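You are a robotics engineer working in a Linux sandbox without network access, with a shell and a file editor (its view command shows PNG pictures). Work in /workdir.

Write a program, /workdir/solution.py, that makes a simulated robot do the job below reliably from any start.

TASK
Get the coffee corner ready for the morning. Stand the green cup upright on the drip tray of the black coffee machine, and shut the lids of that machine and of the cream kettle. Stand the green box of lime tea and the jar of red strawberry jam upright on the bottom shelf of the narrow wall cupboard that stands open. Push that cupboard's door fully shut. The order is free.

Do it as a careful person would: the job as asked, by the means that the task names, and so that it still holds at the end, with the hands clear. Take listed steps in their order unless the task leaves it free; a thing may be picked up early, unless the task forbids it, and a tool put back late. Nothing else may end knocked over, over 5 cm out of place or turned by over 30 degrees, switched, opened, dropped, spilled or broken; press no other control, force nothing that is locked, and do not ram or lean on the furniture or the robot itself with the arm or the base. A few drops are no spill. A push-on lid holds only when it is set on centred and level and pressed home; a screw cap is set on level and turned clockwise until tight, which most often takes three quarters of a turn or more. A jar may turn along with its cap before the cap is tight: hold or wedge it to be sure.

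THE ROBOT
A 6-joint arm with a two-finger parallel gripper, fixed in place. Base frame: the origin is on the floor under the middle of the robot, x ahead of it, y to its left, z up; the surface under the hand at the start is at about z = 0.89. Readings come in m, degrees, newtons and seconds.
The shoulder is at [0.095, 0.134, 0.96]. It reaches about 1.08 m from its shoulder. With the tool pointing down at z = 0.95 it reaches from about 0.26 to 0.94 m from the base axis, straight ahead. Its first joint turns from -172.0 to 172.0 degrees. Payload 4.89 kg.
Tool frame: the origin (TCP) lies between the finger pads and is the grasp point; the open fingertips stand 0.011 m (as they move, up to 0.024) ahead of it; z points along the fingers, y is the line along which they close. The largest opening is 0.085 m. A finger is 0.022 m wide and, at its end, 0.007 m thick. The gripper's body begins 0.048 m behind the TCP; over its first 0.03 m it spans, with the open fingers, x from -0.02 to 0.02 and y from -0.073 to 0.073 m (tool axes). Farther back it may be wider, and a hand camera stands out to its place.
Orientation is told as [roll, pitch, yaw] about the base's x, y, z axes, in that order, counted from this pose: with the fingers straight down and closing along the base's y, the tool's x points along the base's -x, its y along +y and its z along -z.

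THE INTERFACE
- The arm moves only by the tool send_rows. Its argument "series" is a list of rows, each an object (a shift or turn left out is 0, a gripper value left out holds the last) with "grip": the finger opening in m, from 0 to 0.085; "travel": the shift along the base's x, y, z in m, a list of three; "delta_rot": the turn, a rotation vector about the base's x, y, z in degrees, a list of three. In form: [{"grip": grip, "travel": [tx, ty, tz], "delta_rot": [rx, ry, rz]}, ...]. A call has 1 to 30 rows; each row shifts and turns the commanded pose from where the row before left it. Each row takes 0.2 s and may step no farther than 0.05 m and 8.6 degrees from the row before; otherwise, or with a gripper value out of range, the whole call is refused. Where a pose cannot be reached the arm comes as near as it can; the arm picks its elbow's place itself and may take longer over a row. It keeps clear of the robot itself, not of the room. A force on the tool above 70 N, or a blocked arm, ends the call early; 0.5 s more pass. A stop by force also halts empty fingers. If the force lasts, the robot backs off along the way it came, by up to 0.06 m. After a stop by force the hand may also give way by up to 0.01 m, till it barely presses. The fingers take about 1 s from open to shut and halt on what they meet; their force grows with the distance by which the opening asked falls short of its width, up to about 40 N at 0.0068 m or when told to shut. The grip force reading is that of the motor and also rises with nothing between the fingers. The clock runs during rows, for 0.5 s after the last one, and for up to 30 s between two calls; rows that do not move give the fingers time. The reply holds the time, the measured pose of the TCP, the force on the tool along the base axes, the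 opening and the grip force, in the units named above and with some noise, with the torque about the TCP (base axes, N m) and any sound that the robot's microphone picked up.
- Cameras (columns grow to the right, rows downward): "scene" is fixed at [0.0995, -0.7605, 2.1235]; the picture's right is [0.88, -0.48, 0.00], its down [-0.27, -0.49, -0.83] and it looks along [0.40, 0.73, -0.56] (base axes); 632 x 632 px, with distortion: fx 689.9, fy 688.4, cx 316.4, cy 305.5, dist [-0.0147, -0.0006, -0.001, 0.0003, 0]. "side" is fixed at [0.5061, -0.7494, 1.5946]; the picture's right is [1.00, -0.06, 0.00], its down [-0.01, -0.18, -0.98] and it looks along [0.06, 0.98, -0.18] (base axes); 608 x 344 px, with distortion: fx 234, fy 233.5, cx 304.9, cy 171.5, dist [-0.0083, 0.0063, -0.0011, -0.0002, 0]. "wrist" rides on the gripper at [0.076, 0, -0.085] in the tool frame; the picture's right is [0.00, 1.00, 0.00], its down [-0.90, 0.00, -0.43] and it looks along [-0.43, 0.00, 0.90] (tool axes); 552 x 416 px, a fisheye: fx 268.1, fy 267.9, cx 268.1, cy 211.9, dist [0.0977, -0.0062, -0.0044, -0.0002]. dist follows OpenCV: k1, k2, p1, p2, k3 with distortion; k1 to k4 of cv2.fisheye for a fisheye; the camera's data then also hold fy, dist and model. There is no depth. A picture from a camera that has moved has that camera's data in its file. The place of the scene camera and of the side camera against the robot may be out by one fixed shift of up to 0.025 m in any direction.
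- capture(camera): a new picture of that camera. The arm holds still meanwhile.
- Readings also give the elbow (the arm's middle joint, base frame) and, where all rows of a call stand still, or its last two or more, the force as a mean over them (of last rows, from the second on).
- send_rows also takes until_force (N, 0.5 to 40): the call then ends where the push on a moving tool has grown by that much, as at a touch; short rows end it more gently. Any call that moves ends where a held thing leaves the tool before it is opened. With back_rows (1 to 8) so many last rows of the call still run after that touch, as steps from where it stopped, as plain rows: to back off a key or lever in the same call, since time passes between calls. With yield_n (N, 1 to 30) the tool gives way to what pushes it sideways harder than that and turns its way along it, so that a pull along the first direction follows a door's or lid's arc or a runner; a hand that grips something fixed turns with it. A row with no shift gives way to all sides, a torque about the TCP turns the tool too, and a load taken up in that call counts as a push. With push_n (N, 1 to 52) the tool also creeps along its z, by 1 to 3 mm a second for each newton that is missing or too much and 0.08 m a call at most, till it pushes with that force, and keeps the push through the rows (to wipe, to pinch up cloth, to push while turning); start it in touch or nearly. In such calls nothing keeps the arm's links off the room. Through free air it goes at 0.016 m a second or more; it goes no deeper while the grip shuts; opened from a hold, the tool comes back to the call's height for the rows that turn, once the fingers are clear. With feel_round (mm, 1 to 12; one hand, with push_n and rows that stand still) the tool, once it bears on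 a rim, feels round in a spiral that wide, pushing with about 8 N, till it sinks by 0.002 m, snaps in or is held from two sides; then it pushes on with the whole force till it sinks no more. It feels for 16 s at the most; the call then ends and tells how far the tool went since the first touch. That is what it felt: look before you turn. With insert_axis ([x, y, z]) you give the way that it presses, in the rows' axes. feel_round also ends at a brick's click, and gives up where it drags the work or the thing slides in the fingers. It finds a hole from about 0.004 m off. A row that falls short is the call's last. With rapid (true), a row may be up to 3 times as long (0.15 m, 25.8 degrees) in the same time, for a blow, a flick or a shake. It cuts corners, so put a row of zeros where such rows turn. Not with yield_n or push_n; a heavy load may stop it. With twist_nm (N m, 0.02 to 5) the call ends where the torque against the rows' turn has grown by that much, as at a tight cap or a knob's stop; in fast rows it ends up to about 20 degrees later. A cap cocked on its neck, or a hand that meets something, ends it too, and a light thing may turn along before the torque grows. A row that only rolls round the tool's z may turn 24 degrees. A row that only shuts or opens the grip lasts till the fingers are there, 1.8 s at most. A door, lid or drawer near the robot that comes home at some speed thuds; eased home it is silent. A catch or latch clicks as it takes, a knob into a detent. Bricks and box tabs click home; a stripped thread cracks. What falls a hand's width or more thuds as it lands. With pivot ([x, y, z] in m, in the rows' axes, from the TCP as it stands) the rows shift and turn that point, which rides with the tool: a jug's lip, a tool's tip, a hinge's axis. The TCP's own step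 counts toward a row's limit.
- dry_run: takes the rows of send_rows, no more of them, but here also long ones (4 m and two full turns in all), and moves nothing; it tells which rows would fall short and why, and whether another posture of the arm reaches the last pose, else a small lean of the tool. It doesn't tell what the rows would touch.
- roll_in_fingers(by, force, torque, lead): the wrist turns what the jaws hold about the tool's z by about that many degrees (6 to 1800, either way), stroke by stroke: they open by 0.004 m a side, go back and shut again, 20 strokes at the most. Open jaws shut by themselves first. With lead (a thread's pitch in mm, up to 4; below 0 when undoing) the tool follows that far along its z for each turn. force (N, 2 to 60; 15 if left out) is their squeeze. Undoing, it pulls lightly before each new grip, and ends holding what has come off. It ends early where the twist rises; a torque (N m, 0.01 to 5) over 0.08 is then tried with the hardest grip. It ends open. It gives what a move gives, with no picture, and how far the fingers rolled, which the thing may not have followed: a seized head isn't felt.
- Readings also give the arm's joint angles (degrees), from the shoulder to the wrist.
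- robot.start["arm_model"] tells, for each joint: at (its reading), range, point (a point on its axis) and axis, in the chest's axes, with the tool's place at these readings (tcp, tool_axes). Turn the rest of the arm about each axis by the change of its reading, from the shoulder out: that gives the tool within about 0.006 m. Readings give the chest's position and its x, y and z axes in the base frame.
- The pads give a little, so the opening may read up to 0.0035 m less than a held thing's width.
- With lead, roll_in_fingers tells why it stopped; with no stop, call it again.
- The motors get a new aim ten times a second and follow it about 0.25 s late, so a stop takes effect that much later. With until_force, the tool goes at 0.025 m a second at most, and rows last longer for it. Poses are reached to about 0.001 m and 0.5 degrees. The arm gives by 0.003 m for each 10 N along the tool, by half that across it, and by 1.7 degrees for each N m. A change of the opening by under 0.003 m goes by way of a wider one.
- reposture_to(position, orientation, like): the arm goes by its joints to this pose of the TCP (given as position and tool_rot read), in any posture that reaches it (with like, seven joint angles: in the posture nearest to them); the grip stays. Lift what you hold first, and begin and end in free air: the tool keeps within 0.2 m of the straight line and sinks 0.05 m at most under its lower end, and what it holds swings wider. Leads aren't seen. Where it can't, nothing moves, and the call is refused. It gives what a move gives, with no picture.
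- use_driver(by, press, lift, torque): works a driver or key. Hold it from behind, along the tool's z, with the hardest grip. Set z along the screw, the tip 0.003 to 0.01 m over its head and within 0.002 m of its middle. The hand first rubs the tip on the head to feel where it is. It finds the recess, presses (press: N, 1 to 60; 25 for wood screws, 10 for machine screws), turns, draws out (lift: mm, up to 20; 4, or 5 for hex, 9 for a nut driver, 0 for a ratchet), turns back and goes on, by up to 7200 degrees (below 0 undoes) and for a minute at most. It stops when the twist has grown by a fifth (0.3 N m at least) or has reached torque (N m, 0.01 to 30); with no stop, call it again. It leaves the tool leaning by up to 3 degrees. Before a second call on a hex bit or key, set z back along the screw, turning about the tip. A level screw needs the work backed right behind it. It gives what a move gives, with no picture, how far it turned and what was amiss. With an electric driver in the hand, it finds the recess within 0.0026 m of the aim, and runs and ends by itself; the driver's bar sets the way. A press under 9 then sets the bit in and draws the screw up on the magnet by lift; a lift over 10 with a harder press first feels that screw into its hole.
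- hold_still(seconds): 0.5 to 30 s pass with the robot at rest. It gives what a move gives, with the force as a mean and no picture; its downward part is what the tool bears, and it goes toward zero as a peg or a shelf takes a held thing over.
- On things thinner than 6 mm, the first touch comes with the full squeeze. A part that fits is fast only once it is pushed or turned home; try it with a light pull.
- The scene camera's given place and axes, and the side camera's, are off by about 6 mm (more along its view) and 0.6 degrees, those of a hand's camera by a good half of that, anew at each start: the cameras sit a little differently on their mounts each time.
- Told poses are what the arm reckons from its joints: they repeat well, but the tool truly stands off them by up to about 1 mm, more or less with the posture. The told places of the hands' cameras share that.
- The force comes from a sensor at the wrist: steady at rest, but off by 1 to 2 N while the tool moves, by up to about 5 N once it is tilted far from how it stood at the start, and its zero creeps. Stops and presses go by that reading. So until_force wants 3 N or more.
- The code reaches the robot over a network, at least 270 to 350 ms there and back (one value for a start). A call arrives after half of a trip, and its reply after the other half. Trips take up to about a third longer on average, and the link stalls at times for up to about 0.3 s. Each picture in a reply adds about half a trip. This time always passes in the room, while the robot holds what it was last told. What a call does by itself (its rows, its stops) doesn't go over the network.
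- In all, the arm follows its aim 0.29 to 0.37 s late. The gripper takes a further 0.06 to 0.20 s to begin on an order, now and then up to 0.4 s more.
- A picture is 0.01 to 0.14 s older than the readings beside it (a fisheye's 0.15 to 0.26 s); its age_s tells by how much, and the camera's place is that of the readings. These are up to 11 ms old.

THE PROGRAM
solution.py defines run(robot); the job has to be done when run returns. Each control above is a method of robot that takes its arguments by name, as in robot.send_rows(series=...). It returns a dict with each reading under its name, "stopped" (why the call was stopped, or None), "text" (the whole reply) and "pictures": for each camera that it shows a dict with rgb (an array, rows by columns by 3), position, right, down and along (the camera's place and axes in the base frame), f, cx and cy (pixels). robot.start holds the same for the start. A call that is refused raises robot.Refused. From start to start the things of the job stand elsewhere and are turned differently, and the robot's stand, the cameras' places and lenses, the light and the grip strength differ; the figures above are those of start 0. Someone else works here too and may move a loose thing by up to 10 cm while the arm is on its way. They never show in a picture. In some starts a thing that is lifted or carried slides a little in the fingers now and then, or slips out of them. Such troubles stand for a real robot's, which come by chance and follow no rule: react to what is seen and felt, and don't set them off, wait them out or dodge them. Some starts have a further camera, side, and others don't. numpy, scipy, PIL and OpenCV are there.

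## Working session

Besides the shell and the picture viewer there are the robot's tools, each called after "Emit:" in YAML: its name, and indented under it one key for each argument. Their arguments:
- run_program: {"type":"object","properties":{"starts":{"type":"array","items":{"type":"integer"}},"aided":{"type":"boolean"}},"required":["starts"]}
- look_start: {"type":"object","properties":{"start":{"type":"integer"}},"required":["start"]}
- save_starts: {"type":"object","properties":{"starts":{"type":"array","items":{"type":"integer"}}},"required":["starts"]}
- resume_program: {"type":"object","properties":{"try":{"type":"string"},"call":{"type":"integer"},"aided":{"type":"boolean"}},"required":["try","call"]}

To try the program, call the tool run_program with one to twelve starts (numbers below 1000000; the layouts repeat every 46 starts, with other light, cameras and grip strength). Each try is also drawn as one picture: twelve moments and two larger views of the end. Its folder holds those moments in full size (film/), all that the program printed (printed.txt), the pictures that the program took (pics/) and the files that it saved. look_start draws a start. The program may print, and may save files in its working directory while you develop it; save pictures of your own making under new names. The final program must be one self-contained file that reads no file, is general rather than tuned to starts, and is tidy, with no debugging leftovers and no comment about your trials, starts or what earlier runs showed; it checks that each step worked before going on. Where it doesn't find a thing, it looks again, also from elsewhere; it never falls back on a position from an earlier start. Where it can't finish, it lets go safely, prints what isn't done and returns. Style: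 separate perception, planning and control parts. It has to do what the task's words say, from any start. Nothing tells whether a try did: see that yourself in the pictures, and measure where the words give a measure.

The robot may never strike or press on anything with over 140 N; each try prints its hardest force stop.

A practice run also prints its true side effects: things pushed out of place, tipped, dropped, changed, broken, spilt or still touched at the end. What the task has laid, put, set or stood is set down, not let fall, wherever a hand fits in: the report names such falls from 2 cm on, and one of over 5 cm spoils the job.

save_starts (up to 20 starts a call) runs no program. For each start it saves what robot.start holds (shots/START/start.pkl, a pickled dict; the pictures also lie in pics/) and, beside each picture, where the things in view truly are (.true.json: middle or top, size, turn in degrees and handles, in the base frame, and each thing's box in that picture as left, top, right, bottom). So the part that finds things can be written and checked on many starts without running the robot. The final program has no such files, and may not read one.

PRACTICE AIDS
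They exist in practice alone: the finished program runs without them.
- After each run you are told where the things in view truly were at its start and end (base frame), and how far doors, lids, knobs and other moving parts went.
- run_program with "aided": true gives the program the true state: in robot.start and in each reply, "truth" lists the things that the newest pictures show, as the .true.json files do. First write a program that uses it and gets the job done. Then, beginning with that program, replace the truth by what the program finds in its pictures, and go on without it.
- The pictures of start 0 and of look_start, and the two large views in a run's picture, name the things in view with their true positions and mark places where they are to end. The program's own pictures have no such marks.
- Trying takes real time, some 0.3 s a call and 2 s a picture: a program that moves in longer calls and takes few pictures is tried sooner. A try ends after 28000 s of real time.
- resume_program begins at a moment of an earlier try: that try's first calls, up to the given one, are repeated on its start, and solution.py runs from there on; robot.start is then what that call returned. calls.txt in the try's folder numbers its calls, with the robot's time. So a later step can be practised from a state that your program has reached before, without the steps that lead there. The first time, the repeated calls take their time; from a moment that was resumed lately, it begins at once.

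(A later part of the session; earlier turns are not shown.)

View /workdir/view/m.png

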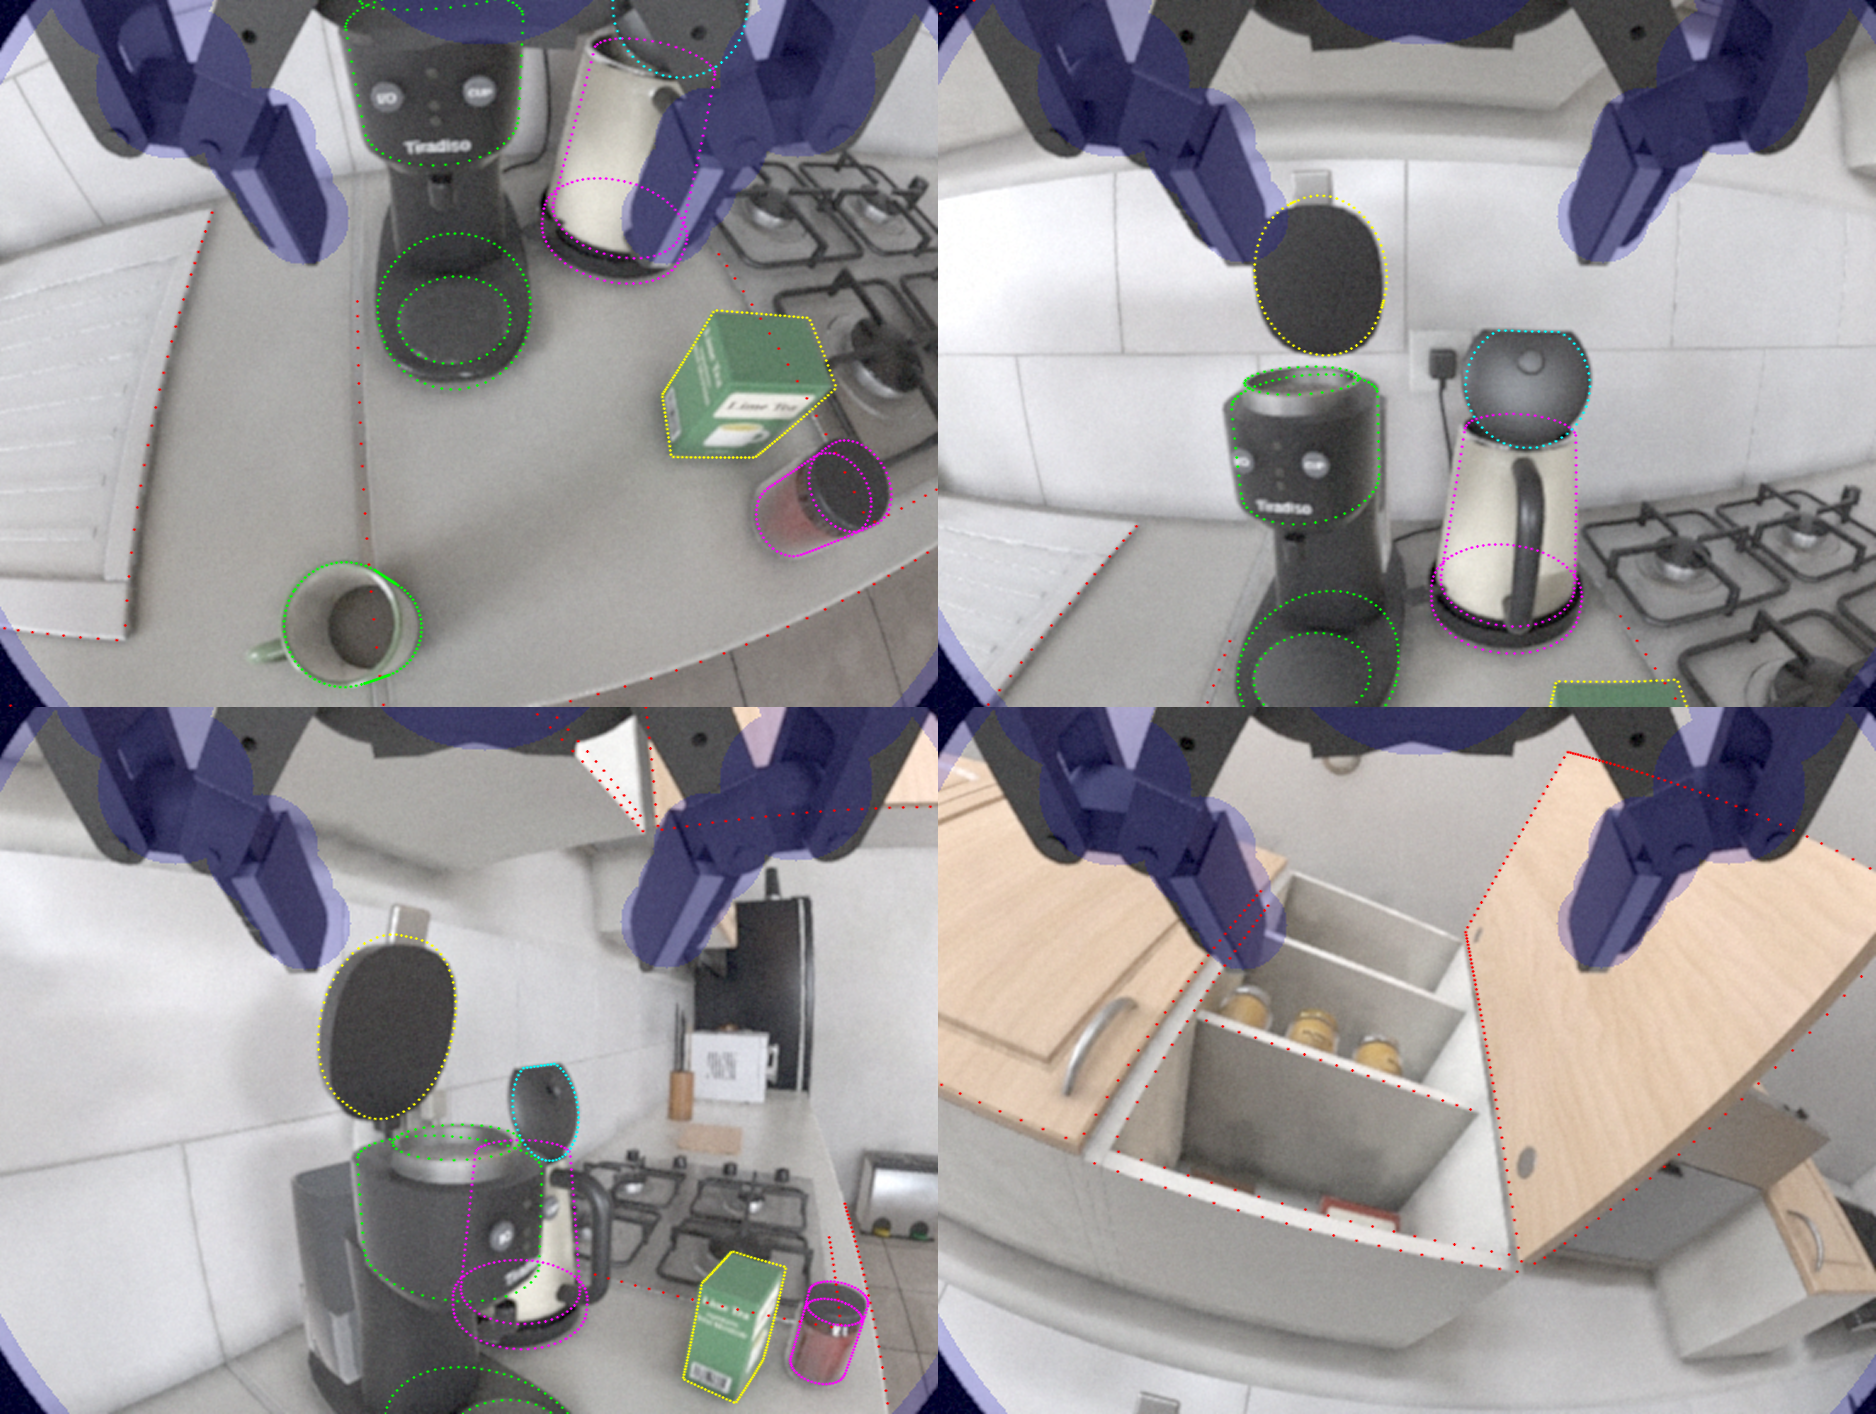

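```bash
cd /workdir; ls; wc -l src/* dev/*.py; cat src/a_head.py src/b_shapes.py
```

```text
dev
pics
runs
shots
solution.py
src
start0
view
   147 src/a_head.py
   134 src/b_shapes.py
    99 src/c1_view.py
   119 src/c2_fit.py
    50 src/c3_models.py
   418 src/d_plan.py
    80 src/e_control.py
  1047 dev/_all.py
    64 dev/aided1.py
    68 dev/aided2.py
    85 dev/cam0.py
    54 dev/common.py
    27 dev/ex1.py
    20 dev/kf.py
    34 dev/kin0.py
    15 dev/m1.py
    23 dev/m2.py
    14 dev/mont.py
    21 dev/probe1.py
   821 dev/solution_aided1.py
    33 dev/spy.py
    17 dev/summ.py
    15 dev/t_door.py
    15 dev/t_flap.py
     9 dev/t_mount0.py
     7 dev/t_over.py
    36 dev/t_plan.py
    20 dev/t_probe.py
  3492 total
"""Gets the coffee corner ready: cup on the drip tray, both lids shut, tea and jam
on the cupboard's bottom shelf, cupboard door shut.

Parts, in order: geometry, shapes, perception, planning, control, the job.
Lengths are in metres and angles in degrees, in the base frame unless a frame is named.
"""
import itertools
from dataclasses import dataclass, field, replace

import cv2
import numpy as np
from scipy.optimize import least_squares
from scipy.spatial.transform import Rotation


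class Failed(Exception):
    """A step could not be done; the message tells why."""


# ======================================================================================
# Geometry
# ======================================================================================

X, Y, Z = np.eye(3)


def turn(axis, degrees):
    return Rotation.from_rotvec(np.radians(degrees) * np.asarray(axis, float)).as_matrix()


def wrap(degrees, period=360.0):
    return (degrees + period / 2) % period - period / 2


def norm(v):
    return np.linalg.norm(v, axis=-1)


def unit(v):
    return v / (norm(v)[..., None] + 1e-12)


def dot(a, b):
    return np.sum(a * b, axis=-1)


def grid(*values):
    """All combinations of the given values, one to a row."""
    return np.array(list(itertools.product(*values)), float)


class Frame:
    """A rigid placement. Calling it takes points from this frame to its parent."""

    def __init__(self, origin=(0, 0, 0), axes=np.eye(3)):
        self.origin, self.axes = np.array(origin, float), np.array(axes, float)

    @staticmethod
    def level(x, y, z, yaw):
        return Frame((x, y, z), turn(Z, yaw))

    def __call__(self, points):
        return np.asarray(points, float) @ self.axes.T + self.origin

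    def __matmul__(self, other):
        return Frame(self(other.origin), self.axes @ other.axes)

    def local(self, points):
        return (np.asarray(points, float) - self.origin) @ self.axes

    def inverse(self):
        return Frame(-self.origin @ self.axes, self.axes.T)

    @property
    def yaw(self):
        return np.degrees(np.arctan2(self.axes[1, 0], self.axes[0, 0]))

    @property
    def tilt(self):
        return np.degrees(np.arccos(np.clip(self.axes[2, 2], -1, 1)))


@dataclass
class Solid:
    """A block whose upright edges are rounded; rounded all the way it is a cylinder."""
    frame: Frame
    half: np.ndarray
    rounding: float = 0.0

    def placed(self, frame):
        return Solid(frame @ self.frame, self.half, self.rounding)

    def distance(self, points):
        q = np.abs(self.frame.local(points)) - self.half
        x, y, z = q[..., 0] + self.rounding, q[..., 1] + self.rounding, q[..., 2]
        return self._corner(self._corner(x, y) - self.rounding, z)

    @staticmethod
    def _corner(a, b):
        return np.where((a > 0) & (b > 0), np.sqrt(a * a + b * b), np.maximum(a, b))


def block(xs, ys, zs, rounding=0.0):
    spans = np.array([xs, ys, zs], float)
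    return Solid(Frame(spans.mean(1)), np.ptp(spans, axis=1) / 2, rounding)


def post(x, y, radius, zs):
    return block((x - radius, x + radius), (y - radius, y + radius), zs, radius)


def placed(solids, frame):
    return [solid.placed(frame) for solid in solids]


def ring(radius, z, count, x=0.0, y=0.0):
    a = np.linspace(0, 2 * np.pi, count, endpoint=False)
    return np.c_[x + radius * np.cos(a), y + radius * np.sin(a), np.full(count, z)]


# A pose of the tool is (x, y, z, heading, pitch): the fingers point along the heading, dip
# below the horizontal by the pitch, and always close along a level line.

def tool_axes(poses):
    heading, pitch = np.radians(poses[..., 3]), np.radians(poses[..., 4])
    ahead = np.stack([np.cos(heading), np.sin(heading), 0 * heading], -1)
    cos, sin = np.cos(pitch)[..., None], np.sin(pitch)[..., None]
    return np.stack([-sin * ahead - cos * Z, np.cross(Z, ahead), cos * ahead - sin * Z], -1)


def tool_frame(pose):
    return Frame(pose[:3], tool_axes(pose))


def pose_with(tool_point, at, heading, pitch):
    """The pose that brings a point given in the tool frame to a place."""
    pose = np.r_[at, heading, pitch].astype(float)
    pose[:3] -= tool_axes(pose) @ tool_point
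    return pose


def shifted(pose, back=0.0, up=0.0, away=0.0):
    """The pose drawn back along the fingers, raised, and drawn away on the level."""
    axes = tool_axes(pose)
    return pose + np.r_[-back * axes[:, 2] + up * Z - away * np.cross(axes[:, 1], Z), 0, 0]


# ======================================================================================
# Shapes of the furniture, the appliances and the loose things
# ======================================================================================

COUNTER_Z, TRAY_Z, SHELF_Z = 0.89, 0.912, 1.497

# Kitchen frame: origin on the floor under the cupboard door's hinge, x to the right along
# the wall, y into the wall.
FURNITURE = [
    block((-3, 3), (-0.30, 0.5), (0, COUNTER_Z)),               # counter
    block((-3, 3), (-0.34, 0.5), (0, 0.86)),                    # its fronts, handles and knobs
    block((-3, 3), (0.315, 1), (0, 3)),                         # wall
    block((-2, -0.60), (-0.23, 0.3), (0.8, 0.90)),              # draining board
    block((0.035, 0.65), (-0.25, 0.28), (0.8, 0.935)),          # hob
    block((-0.40, 0), (0.02, 0.4), (1.48, SHELF_Z)),            # bottom shelf
    block((-0.40, 0), (0.04, 0.4), (1.703, 2.2)),               # upper shelf with its jars
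    block((-0.40, 0), (0.23, 0.4), (1.48, 1.72)),               # packets at the back
    block((-0.40, -0.382), (0.02, 0.4), (1.48, 2.2)),           # cupboard's left side
    block((-0.014, 0.003), (0.02, 0.4), (1.48, 2.2)),           # cupboard's right side
    block((-3, -0.399), (0, 0.4), (1.475, 2.2)),                # neighbouring cupboards
    block((-0.45, -0.42), (-0.04, 0), (1.50, 1.66)),            # their nearest handle
    block((0, 0.65), (-0.16, 0.4), (1.66, 2.2)),                # cooker hood
    block((-1.5, 1.0), (-2, -0.85), (0, 1.0)),                  # table and chairs
]
WORKTOP = (-0.66, 0.08), (-0.30, 0.12)                          # where loose things may be

# Brewer frame: origin under the middle of the drip tray, y toward the machine's back.
BREWER = [
    block((-0.077, 0.077), (-0.066, 0.25), (0.8, TRAY_Z), 0.06),    # foot
    block((-0.055, 0.055), (0.06, 0.25), (0.8, 1.12), 0.025),       # column and tank
    block((-0.058, 0.058), (-0.016, 0.138), (1.07, 1.172), 0.05),   # head with its buttons
    block((-0.045, 0.045), (0.01, 0.12), (1.05, 1.1), 0.04),        # underside of the head
    post(0, 0.003, 0.011, (1.035, 1.1)),                            # spout
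]

# Kettle frame: origin under the middle of the body, y away from the handle.
KETTLE = [
    post(0, 0, 0.088, (0.8, 0.925)),                            # base
    post(0, 0, 0.078, (0.8, 1.0)),
    post(0, 0, 0.067, (0.8, 1.105)),
    block((-0.014, 0.014), (-0.13, 0), (0.93, 1.10)),           # handle
    post(-0.085, -0.045, 0.022, (0.8, 0.945)),                  # switch
]


@dataclass(eq=False)
class Flap:
    """A hinged part. In its own frame x runs from the hinge to the free edge, y out of its
    outer face and z along the hinge; it opens by turning about z."""
    name: str
    owner: str
    hinge: Frame
    solids: list
    widest: float

    def frame(self, owner_frame, angle):
        return owner_frame @ self.hinge @ Frame.level(0, 0, 0, angle)


BREWER_LID = Flap("coffee machine's lid", "brewer", Frame((0, 0.132, 1.175), np.c_[-Y, Z, -X]),
                  [block((0, 0.148), (0, 0.031), (-0.06, 0.06)),
                   block((0.14, 0.173), (0.004, 0.016), (-0.018, 0.018))], 80)
KETTLE_LID = Flap("kettle's lid", "kettle", Frame((0, -0.05, 1.105), np.c_[Y, Z, X]),
                  [block((0, 0.104), (-0.012, 0.012), (-0.057, 0.057)),
                   block((0.062, 0.087), (0, 0.027), (-0.012, 0.012))], 82)
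DOOR = Flap("cupboard door", "kitchen", Frame.level(0, 0, 1.481, 180),
            [block((0, 0.396), (-0.019, 0), (0, 0.7)),
             block((0.358, 0.374), (0, 0.038), (0.025, 0.175))], 95)
FLAPS = (BREWER_LID, KETTLE_LID, DOOR)


@dataclass(eq=False)
class Kind:
    """A loose thing. Its frame's origin is the middle of its foot."""
    name: str
    body: Solid
    handle: list = field(default_factory=list)

    @property
    def height(self):
        return 2 * self.body.half[2]

    @property
    def round(self):
        return self.body.rounding > 0

    @property
    def solids(self):
        return [self.body] + self.handle

    @property
    def hull(self):
        """Points spread over the outside."""
        parts = [solid.frame(grid(*[(-1, 0, 1)] * 3) * solid.half) for solid in self.solids if not solid.rounding]
        if self.round:
            parts += [ring(self.body.rounding, z, 12) for z in (0, self.height / 2, self.height)]
        return np.vstack(parts)


CUP = Kind("cup", post(0, 0, 0.035, (0, 0.078)), [block((0.035, 0.074), (-0.006, 0.006), (0.016, 0.072))])
JAR = Kind("jam jar", post(0, 0, 0.035, (0, 0.094)))
BOX = Kind("tea box", block((-0.04, 0.04), (-0.03, 0.03), (0, 0.12)))
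KINDS = (BOX, JAR, CUP)


@dataclass
class Scene:
    """What is known of the room: frames of the fixtures and things, angles of the flaps."""
    kitchen: Frame
    brewer: Frame = None
    kettle: Frame = None
    angles: dict = field(default_factory=dict)
    things: dict = field(default_factory=dict)

    def flap_frame(self, flap, angle=None):
        return flap.frame(getattr(self, flap.owner), self.angles[flap] if angle is None else angle)

    def with_thing(self, kind, frame):
        return replace(self, things={**self.things, kind: frame})

    def solids(self, without=None):
        solids = placed(FURNITURE, self.kitchen)
        for shape, frame in ((BREWER, self.brewer), (KETTLE, self.kettle)):
            if frame is not None:
                solids += placed(shape, frame)
        for flap in self.angles:
            if flap is not without:
                solids += placed(flap.solids, self.flap_frame(flap))
        for kind, frame in self.things.items():
            if kind is not without:
                solids += placed(kind.solids, frame)
        return solids
```

```bash
cd /workdir; cat src/c1_view.py src/c2_fit.py src/c3_models.py
```

```text
# ======================================================================================
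# Perception
# ======================================================================================

def ramp(values, low, high):
    return np.clip((values - low) / (high - low), 0, 1)


def blurred(image, sigma):
    return cv2.GaussianBlur(image, (0, 0), sigma)


class Colours:
    """A picture's pixels against the grey of the room; each method rates them from 0 to 1."""

    def __init__(self, rgb):
        pixels = rgb[::4, ::4].reshape(-1, 3)
        low, high = pixels.min(1), pixels.max(1)
        pale = pixels[(low >= np.median(low) * 0.7) & (high < 1.3 * low)]
        self.logs = np.log((rgb + 4) / (np.median(pale if len(pale) else pixels, 0) + 4))
        red, green, blue = np.moveaxis(self.logs, -1, 0)
        self.green, self.warm, self.light = 2 * green - red - blue, red - blue, np.exp(self.logs.max(-1))

    def deep_green(self):
        return ramp(self.green - 2 * self.warm, 0.38, 0.68) * ramp(self.green, 0.1, 0.25)

    def pale_green(self):
        return (ramp(self.green, 0.1, 0.22) * ramp(self.green - self.warm, 0, 0.12)
                * ramp(self.green - 4 * self.warm, 0.65, 0.45))

    def jam(self):
        label = ramp(self.warm, 0.35, 0.5) * ramp(self.green, 0.04, 0.12)
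        return np.maximum(ramp(-self.green, 0.1, 0.25) * ramp(self.warm, 0.08, 0.2), label)

    def black(self):
        return ramp(self.light, 0.6, 0.3)

    def cream(self):
        return ramp(self.warm + self.green, 0.08, 0.2) * ramp(self.warm, 0.4, 0.3) * ramp(self.light, 0.5, 0.8)

    def wood(self):
        return ramp(self.warm, 0.17, 0.3) * ramp(np.abs(self.green), 0.2, 0.1)


class View:
    """A picture with its camera. `spheres` are parts of the robot, whose pixels don't count."""

    def __init__(self, picture, spheres=(), correction=Frame()):
        axes = Rotation.from_matrix(np.c_[picture["right"], picture["down"], picture["along"]]).as_matrix()
        self.frame = Frame(picture["position"], axes) @ correction
        self.focal = np.array([picture["f"], picture.get("fy", picture["f"])])
        self.centre = np.array([picture["cx"], picture["cy"]])
        self.fisheye = picture.get("model") == "fisheye"
        self.radial = np.r_[1, picture.get("dist", ())[:4 if self.fisheye else 2]][::-1]
        self.colours = Colours(blurred(np.asarray(picture["rgb"], np.float32), 0.8))
        rows, columns = np.indices(self.colours.light.shape)
        in_lens = np.hypot(columns - self.centre[0], rows - self.centre[1]) < (1.2 if self.fisheye else 9) * self.focal[0]
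        self.mask = in_lens.astype(np.float32)
        for *centre, radius in spheres:
            distance = norm(centre - self.frame.origin)
            if self.frame.local(centre)[2] > 0.4 * distance:
                size = 1.15 * self.focal[0] * radius / distance
                cv2.circle(self.mask, self.project(np.array(centre)).astype(int).tolist(), int(size), 0, -1)
        self._borders = {}

    def project(self, points):
        local = self.frame.local(points)
        radius = norm(local[..., :2]) + 1e-9
        angle = np.minimum(np.arctan2(radius, local[..., 2]), 1.25)
        spread = angle if self.fisheye else np.tan(angle)
        return local[..., :2] * (spread * np.polyval(self.radial, spread ** 2) / radius)[..., None] * self.focal + self.centre

    @staticmethod
    def sample(image, pixels):
        """The image's values at a table of pixels; zero outside it."""
        return cv2.remap(image, pixels.astype(np.float32), None, cv2.INTER_LINEAR)

    def borders(self, tone, blur):
        """Without a tone: edges, as vectors at twice their normal's angle. With a tone: its
        gradient. Both are spread by the blur and are about 1 long on a clear border."""
        if (tone, blur) not in self._borders:
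            if tone is None:
                down, right = np.gradient(np.exp(0.5 * self.colours.logs), axis=(0, 1))
                field_ = np.dstack([dot(right, right) - dot(down, down), 2 * dot(right, down)])
                field_ /= (cv2.dilate(norm(field_), np.ones((5, 5))) + 0.025 ** 2)[..., None]
            else:
                field_ = np.dstack(np.gradient(tone(self.colours))[::-1]) * 2.5
            self._borders[tone, blur] = blurred(field_ * self.mask[..., None], blur) * float(np.hypot(blur, 1))
        return self._borders[tone, blur]

    def shows(self, points, solids=()):
        """Which points lie in the picture and behind none of the solids."""
        shown = self.sample(self.mask, self.project(points)[None])[0] > 0.9
        sight = points[:, None] + np.geomspace(0.02, 0.8, 28)[:, None] * (self.frame.origin - points[:, None])
        for solid in solids:
            shown &= solid.distance(sight).min(1) > -0.003
        return shown


# ---- Fitting outlines to pictures ----------------------------------------------------

@dataclass
class Part:
    """A convex cloud of points, seen by its silhouette, or else a line through its points.
    The tone lies inside the silhouette, or to the right of the line."""
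    points: np.ndarray
    tone: object = None
    cloud: bool = True

    def trace(self, eye, spacing):
        """Points on the outline as seen from the eye, and its direction at them."""
        corners = self.points
        if self.cloud:
            rays = unit(corners - eye)
            ahead = unit(rays.mean(0))
            right = unit(np.cross(ahead, (0.3, 0.5, 0.8)))
            flat = rays @ np.c_[right, np.cross(ahead, right)] / np.maximum(rays @ ahead, 0.05)[:, None]
            rim = cv2.convexHull(flat.astype(np.float32) * 1000, returnPoints=False)[:, 0]
            corners = corners[np.r_[rim, rim[0]]]
        lengths = np.r_[0, np.cumsum(norm(np.diff(corners, axis=0)))]
        marks = np.arange(spacing / 2, lengths[-1], spacing)
        sides = np.searchsorted(lengths, marks) - 1
        directions = unit(np.diff(corners, axis=0))[sides]
        return corners[sides] + (marks - lengths[sides])[:, None] * directions, directions


def line(*points, tone=None):
    return Part(np.array(points, float), tone, cloud=False)


def turned(profile, tone=None, y=0.0, stretch=1.0):
    """A round part from pairs of radius and height, stretched along y."""
    return Part(np.vstack([ring(radius, z, 36) for radius, z in profile]) * (1, stretch, 1) + y * Y, tone)


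@dataclass
class Match:
    frame: Frame
    score: float        # how well the outline lies on borders, from about 0 to 1
    shown: float        # the share of the outline that the best view shows


def offset_frames(frame, offsets, pivot):
    """Origins and axes of the frame after rows of (shift, rotation vector) in the pivot's axes."""
    turns = Rotation.from_rotvec(offsets[:, 3:] @ pivot.axes.T, degrees=True).as_matrix()
    return pivot(offsets[:, :3]) + turns @ (frame.origin - pivot.origin), turns @ frame.axes


@dataclass
class Outline:
    """What a thing looks like, and the means to find its frame in views."""
    parts: list
    spacing: float

    def _marks(self, views, frame, solids=None):
        """For each view and tone the outline's points and directions; with solids, only those that show."""
        marks, shown = [], 0.0
        for view in views:
            traces = [part.trace(frame.local(view.frame.origin), self.spacing) for part in self.parts]
            points, directions = map(np.vstack, zip(*traces))
            tones = np.repeat([part.tone for part in self.parts], [len(trace[0]) for trace in traces])
            keep = np.ones(len(points), bool) if solids is None else view.shows(frame(points), solids)
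            shown = max(shown, keep.mean())
            for tone in dict.fromkeys(tones[keep]):
                marks.append((view, tone, points[keep & (tones == tone)], directions[keep & (tones == tone)]))
        return marks, shown

    @staticmethod
    def _scores(marks, origins, axes, tolerance):
        total = np.zeros(len(origins))
        for view, tone, points, directions in marks:
            points, directions = origins[:, None] + points @ axes.swapaxes(1, 2), directions @ axes.swapaxes(1, 2)
            pixels = view.project(points)
            x, y = np.moveaxis(unit(view.project(points + 1e-4 * directions) - pixels), -1, 0)
            reach = tolerance * view.focal[0] / np.median(norm(points[len(points) // 2] - view.frame.origin))
            blur = 2.0 ** np.clip(np.round(np.log2(reach + 0.1)), 0, 3)
            values = dot(view.sample(view.borders(None, blur), pixels), np.stack([y * y - x * x, -2 * x * y], -1))
            values = np.clip(values, -0.5, 1)
            if tone:
                values = 0.4 * values + 0.6 * dot(view.sample(view.borders(tone, blur), pixels), np.stack([-y, x], -1))
            total += values.sum(1)
        return total / max(sum(len(mark[2]) for mark in marks), 1)

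    def rate(self, views, frame, solids=(), tolerance=0.001):
        marks, shown = self._marks(views, frame, solids)
        return Match(frame, self._scores(marks, frame.origin[None], frame.axes[None], tolerance)[0], shown)

    def fit(self, views, frame, spread, solids=(), pivot=None):
        """The best frame near a given one. Random offsets, at first with the given spread of
        shifts and turns, are narrowed down on those that score best."""
        random, pivot = np.random.default_rng(0), pivot or frame
        corners = np.vstack([part.points[::5] for part in self.parts])
        mean, scatter, best = np.zeros(6), np.diag(spread), frame
        for step in range(6 + 2 * np.count_nonzero(spread)):
            if step % 3 == 0:
                marks, _ = self._marks(views, best, solids)
            offsets = mean + random.standard_normal((30 + 25 * np.count_nonzero(spread), len(scatter))) @ scatter
            origins, axes = offset_frames(frame, offsets, pivot)
            tolerance = 0.5 * norm((origins[:, None] + corners @ axes.swapaxes(1, 2)).std(0)).mean()
            chosen = offsets[np.argsort(-self._scores(marks, origins, axes, tolerance))[:len(offsets) // 6]]
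            scatter, mean = (chosen - (mean + chosen.mean(0)) / 2) / np.sqrt(0.8 * len(chosen)), chosen.mean(0)
            best = Frame(*[value[0] for value in offset_frames(frame, mean[None], pivot)])
        return self.rate(views, best, solids)

    def search(self, views, frame, offsets, tolerance, count):
        """The best few frames, clear of each other, among the given offsets from a frame."""
        origins, axes = offset_frames(frame, offsets, frame)
        marks, _ = self._marks(views, frame)
        scores = np.concatenate([self._scores(marks, origins[i:i + 1000], axes[i:i + 1000], tolerance)
                                 for i in range(0, len(offsets), 1000)])
        found = []
        while len(found) < count and np.isfinite(scores.max()):
            i = np.argmax(scores)
            found.append(Frame(origins[i], axes[i]))
            scores[norm(origins - origins[i]) + 0.3 * norm(axes[:, 0] - axes[i, 0]) < 3 * tolerance] = -np.inf
        return found


# ---- What things look like -----------------------------------------------------------

def mirrored(*points, tone):
    """A line given in millimetres and its mirror image in y."""
    points = np.array(points) / 1000
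    return [line(*points, tone=tone), line(*points[::-1] * (1, -1, 1), tone=tone)]


OPEN_HAND = Outline(
    mirrored((13.5, -66.5, -66.9), (13.5, -70.3, -40.5), (13.5, -69.6, -36.6), (13.5, -65.2, -34.1), tone=Colours.black)
    + mirrored((7, -64.7, -31.7), (7, -58.2, -29.5), tone=Colours.black)
    + mirrored((7.5, -53.3, -22.4), (7.5, -53.9, 0.3), tone=Colours.black)
    + mirrored((4.3, -42.6, 16.3), (-13, -42.6, 16.3), (-14.4, -42.6, 13.4), (-15.2, -42.6, -21.3), tone=Colours.black)
    + mirrored((19.5, -28.9, -46.2), (19.5, -18.2, -58.4), tone=Colours.black)
    + mirrored((14.5, -12.3, -49.3), (14.5, -4.8, -49.4), tone=Colours.black), 0.002)

KITCHEN_OUTLINE = Outline([
    line((-1.1, -0.3, 0.882), (0.5, -0.3, 0.882)),                                  # counter's edge
    line((-0.396, -0.29, COUNTER_Z), (-0.396, 0.1, COUNTER_Z)),                     # its joint
    line((-0.9, -0.23, 0.895), (-0.602, -0.23, 0.895), (-0.602, 0.29, 0.895)),      # draining board
    line((0.3, -0.25, 0.892), (0.022, -0.25, 0.892), (0.022, 0.1, 0.892)),          # hob
    line((-0.398, 0.02, 1.48), (0, 0.02, 1.48)),                                    # cupboard's front
    line((-0.382, 0.02, 2), (-0.382, 0.02, SHELF_Z), (-0.014, 0.02, SHELF_Z)),
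    line((-0.38, 0.04, 1.703), (-0.014, 0.04, 1.703)),
    line((-0.4, 0, 2), (-0.4, 0, 1.481), (-0.8, 0, 1.481), tone=Colours.wood),      # neighbouring door
], 0.02)

OUTLINES = {
    "brewer": Outline([
        turned([(0.075, 0.892), (0.075, 0.905)], Colours.black, 0.03, 1.28),
        turned([(0.052, TRAY_Z)]),
        turned([(0.058, 1.08), (0.058, 1.155)], Colours.black, 0.063, 1.29),
        turned([(0.045, 1.172)], None, 0.051),
    ], 0.008),
    "kettle": Outline([
        turned([(0.085, 0.892), (0.085, 0.91)], Colours.black),
        turned([(0.075, 0.92), (0.055, 1.1)], Colours.cream),
    ], 0.008),
    BREWER_LID: Outline([Part(turned([(0.06, 0), (0.06, 0.02), (0.045, 0.03)], None, 0.074, 1.233).points[:, [1, 2, 0]], Colours.black)], 0.006),
    KETTLE_LID: Outline([Part(np.minimum(turned([(0.056, 0), (0.03, 0.008)], None, 0.054).points[:, [1, 2, 0]], 0.102), Colours.black)], 0.006),
    DOOR: Outline([Part(grid((0, 0.396), (-0.018, 0), (0, 0.694)), Colours.wood)], 0.015),
    BOX: Outline([Part(BOX.hull, Colours.deep_green)], 0.004),
    JAR: Outline([
        turned([(0.031, 0.006), (0.031, 0.072)], Colours.jam),
        turned([(0.031, 0.081), (0.031, 0.094)], Colours.black),
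    ], 0.004),
    CUP: Outline([turned([(0.032, 0), (0.035, 0.004), (0.035, 0.078)], Colours.pale_green)], 0.003),
}
```

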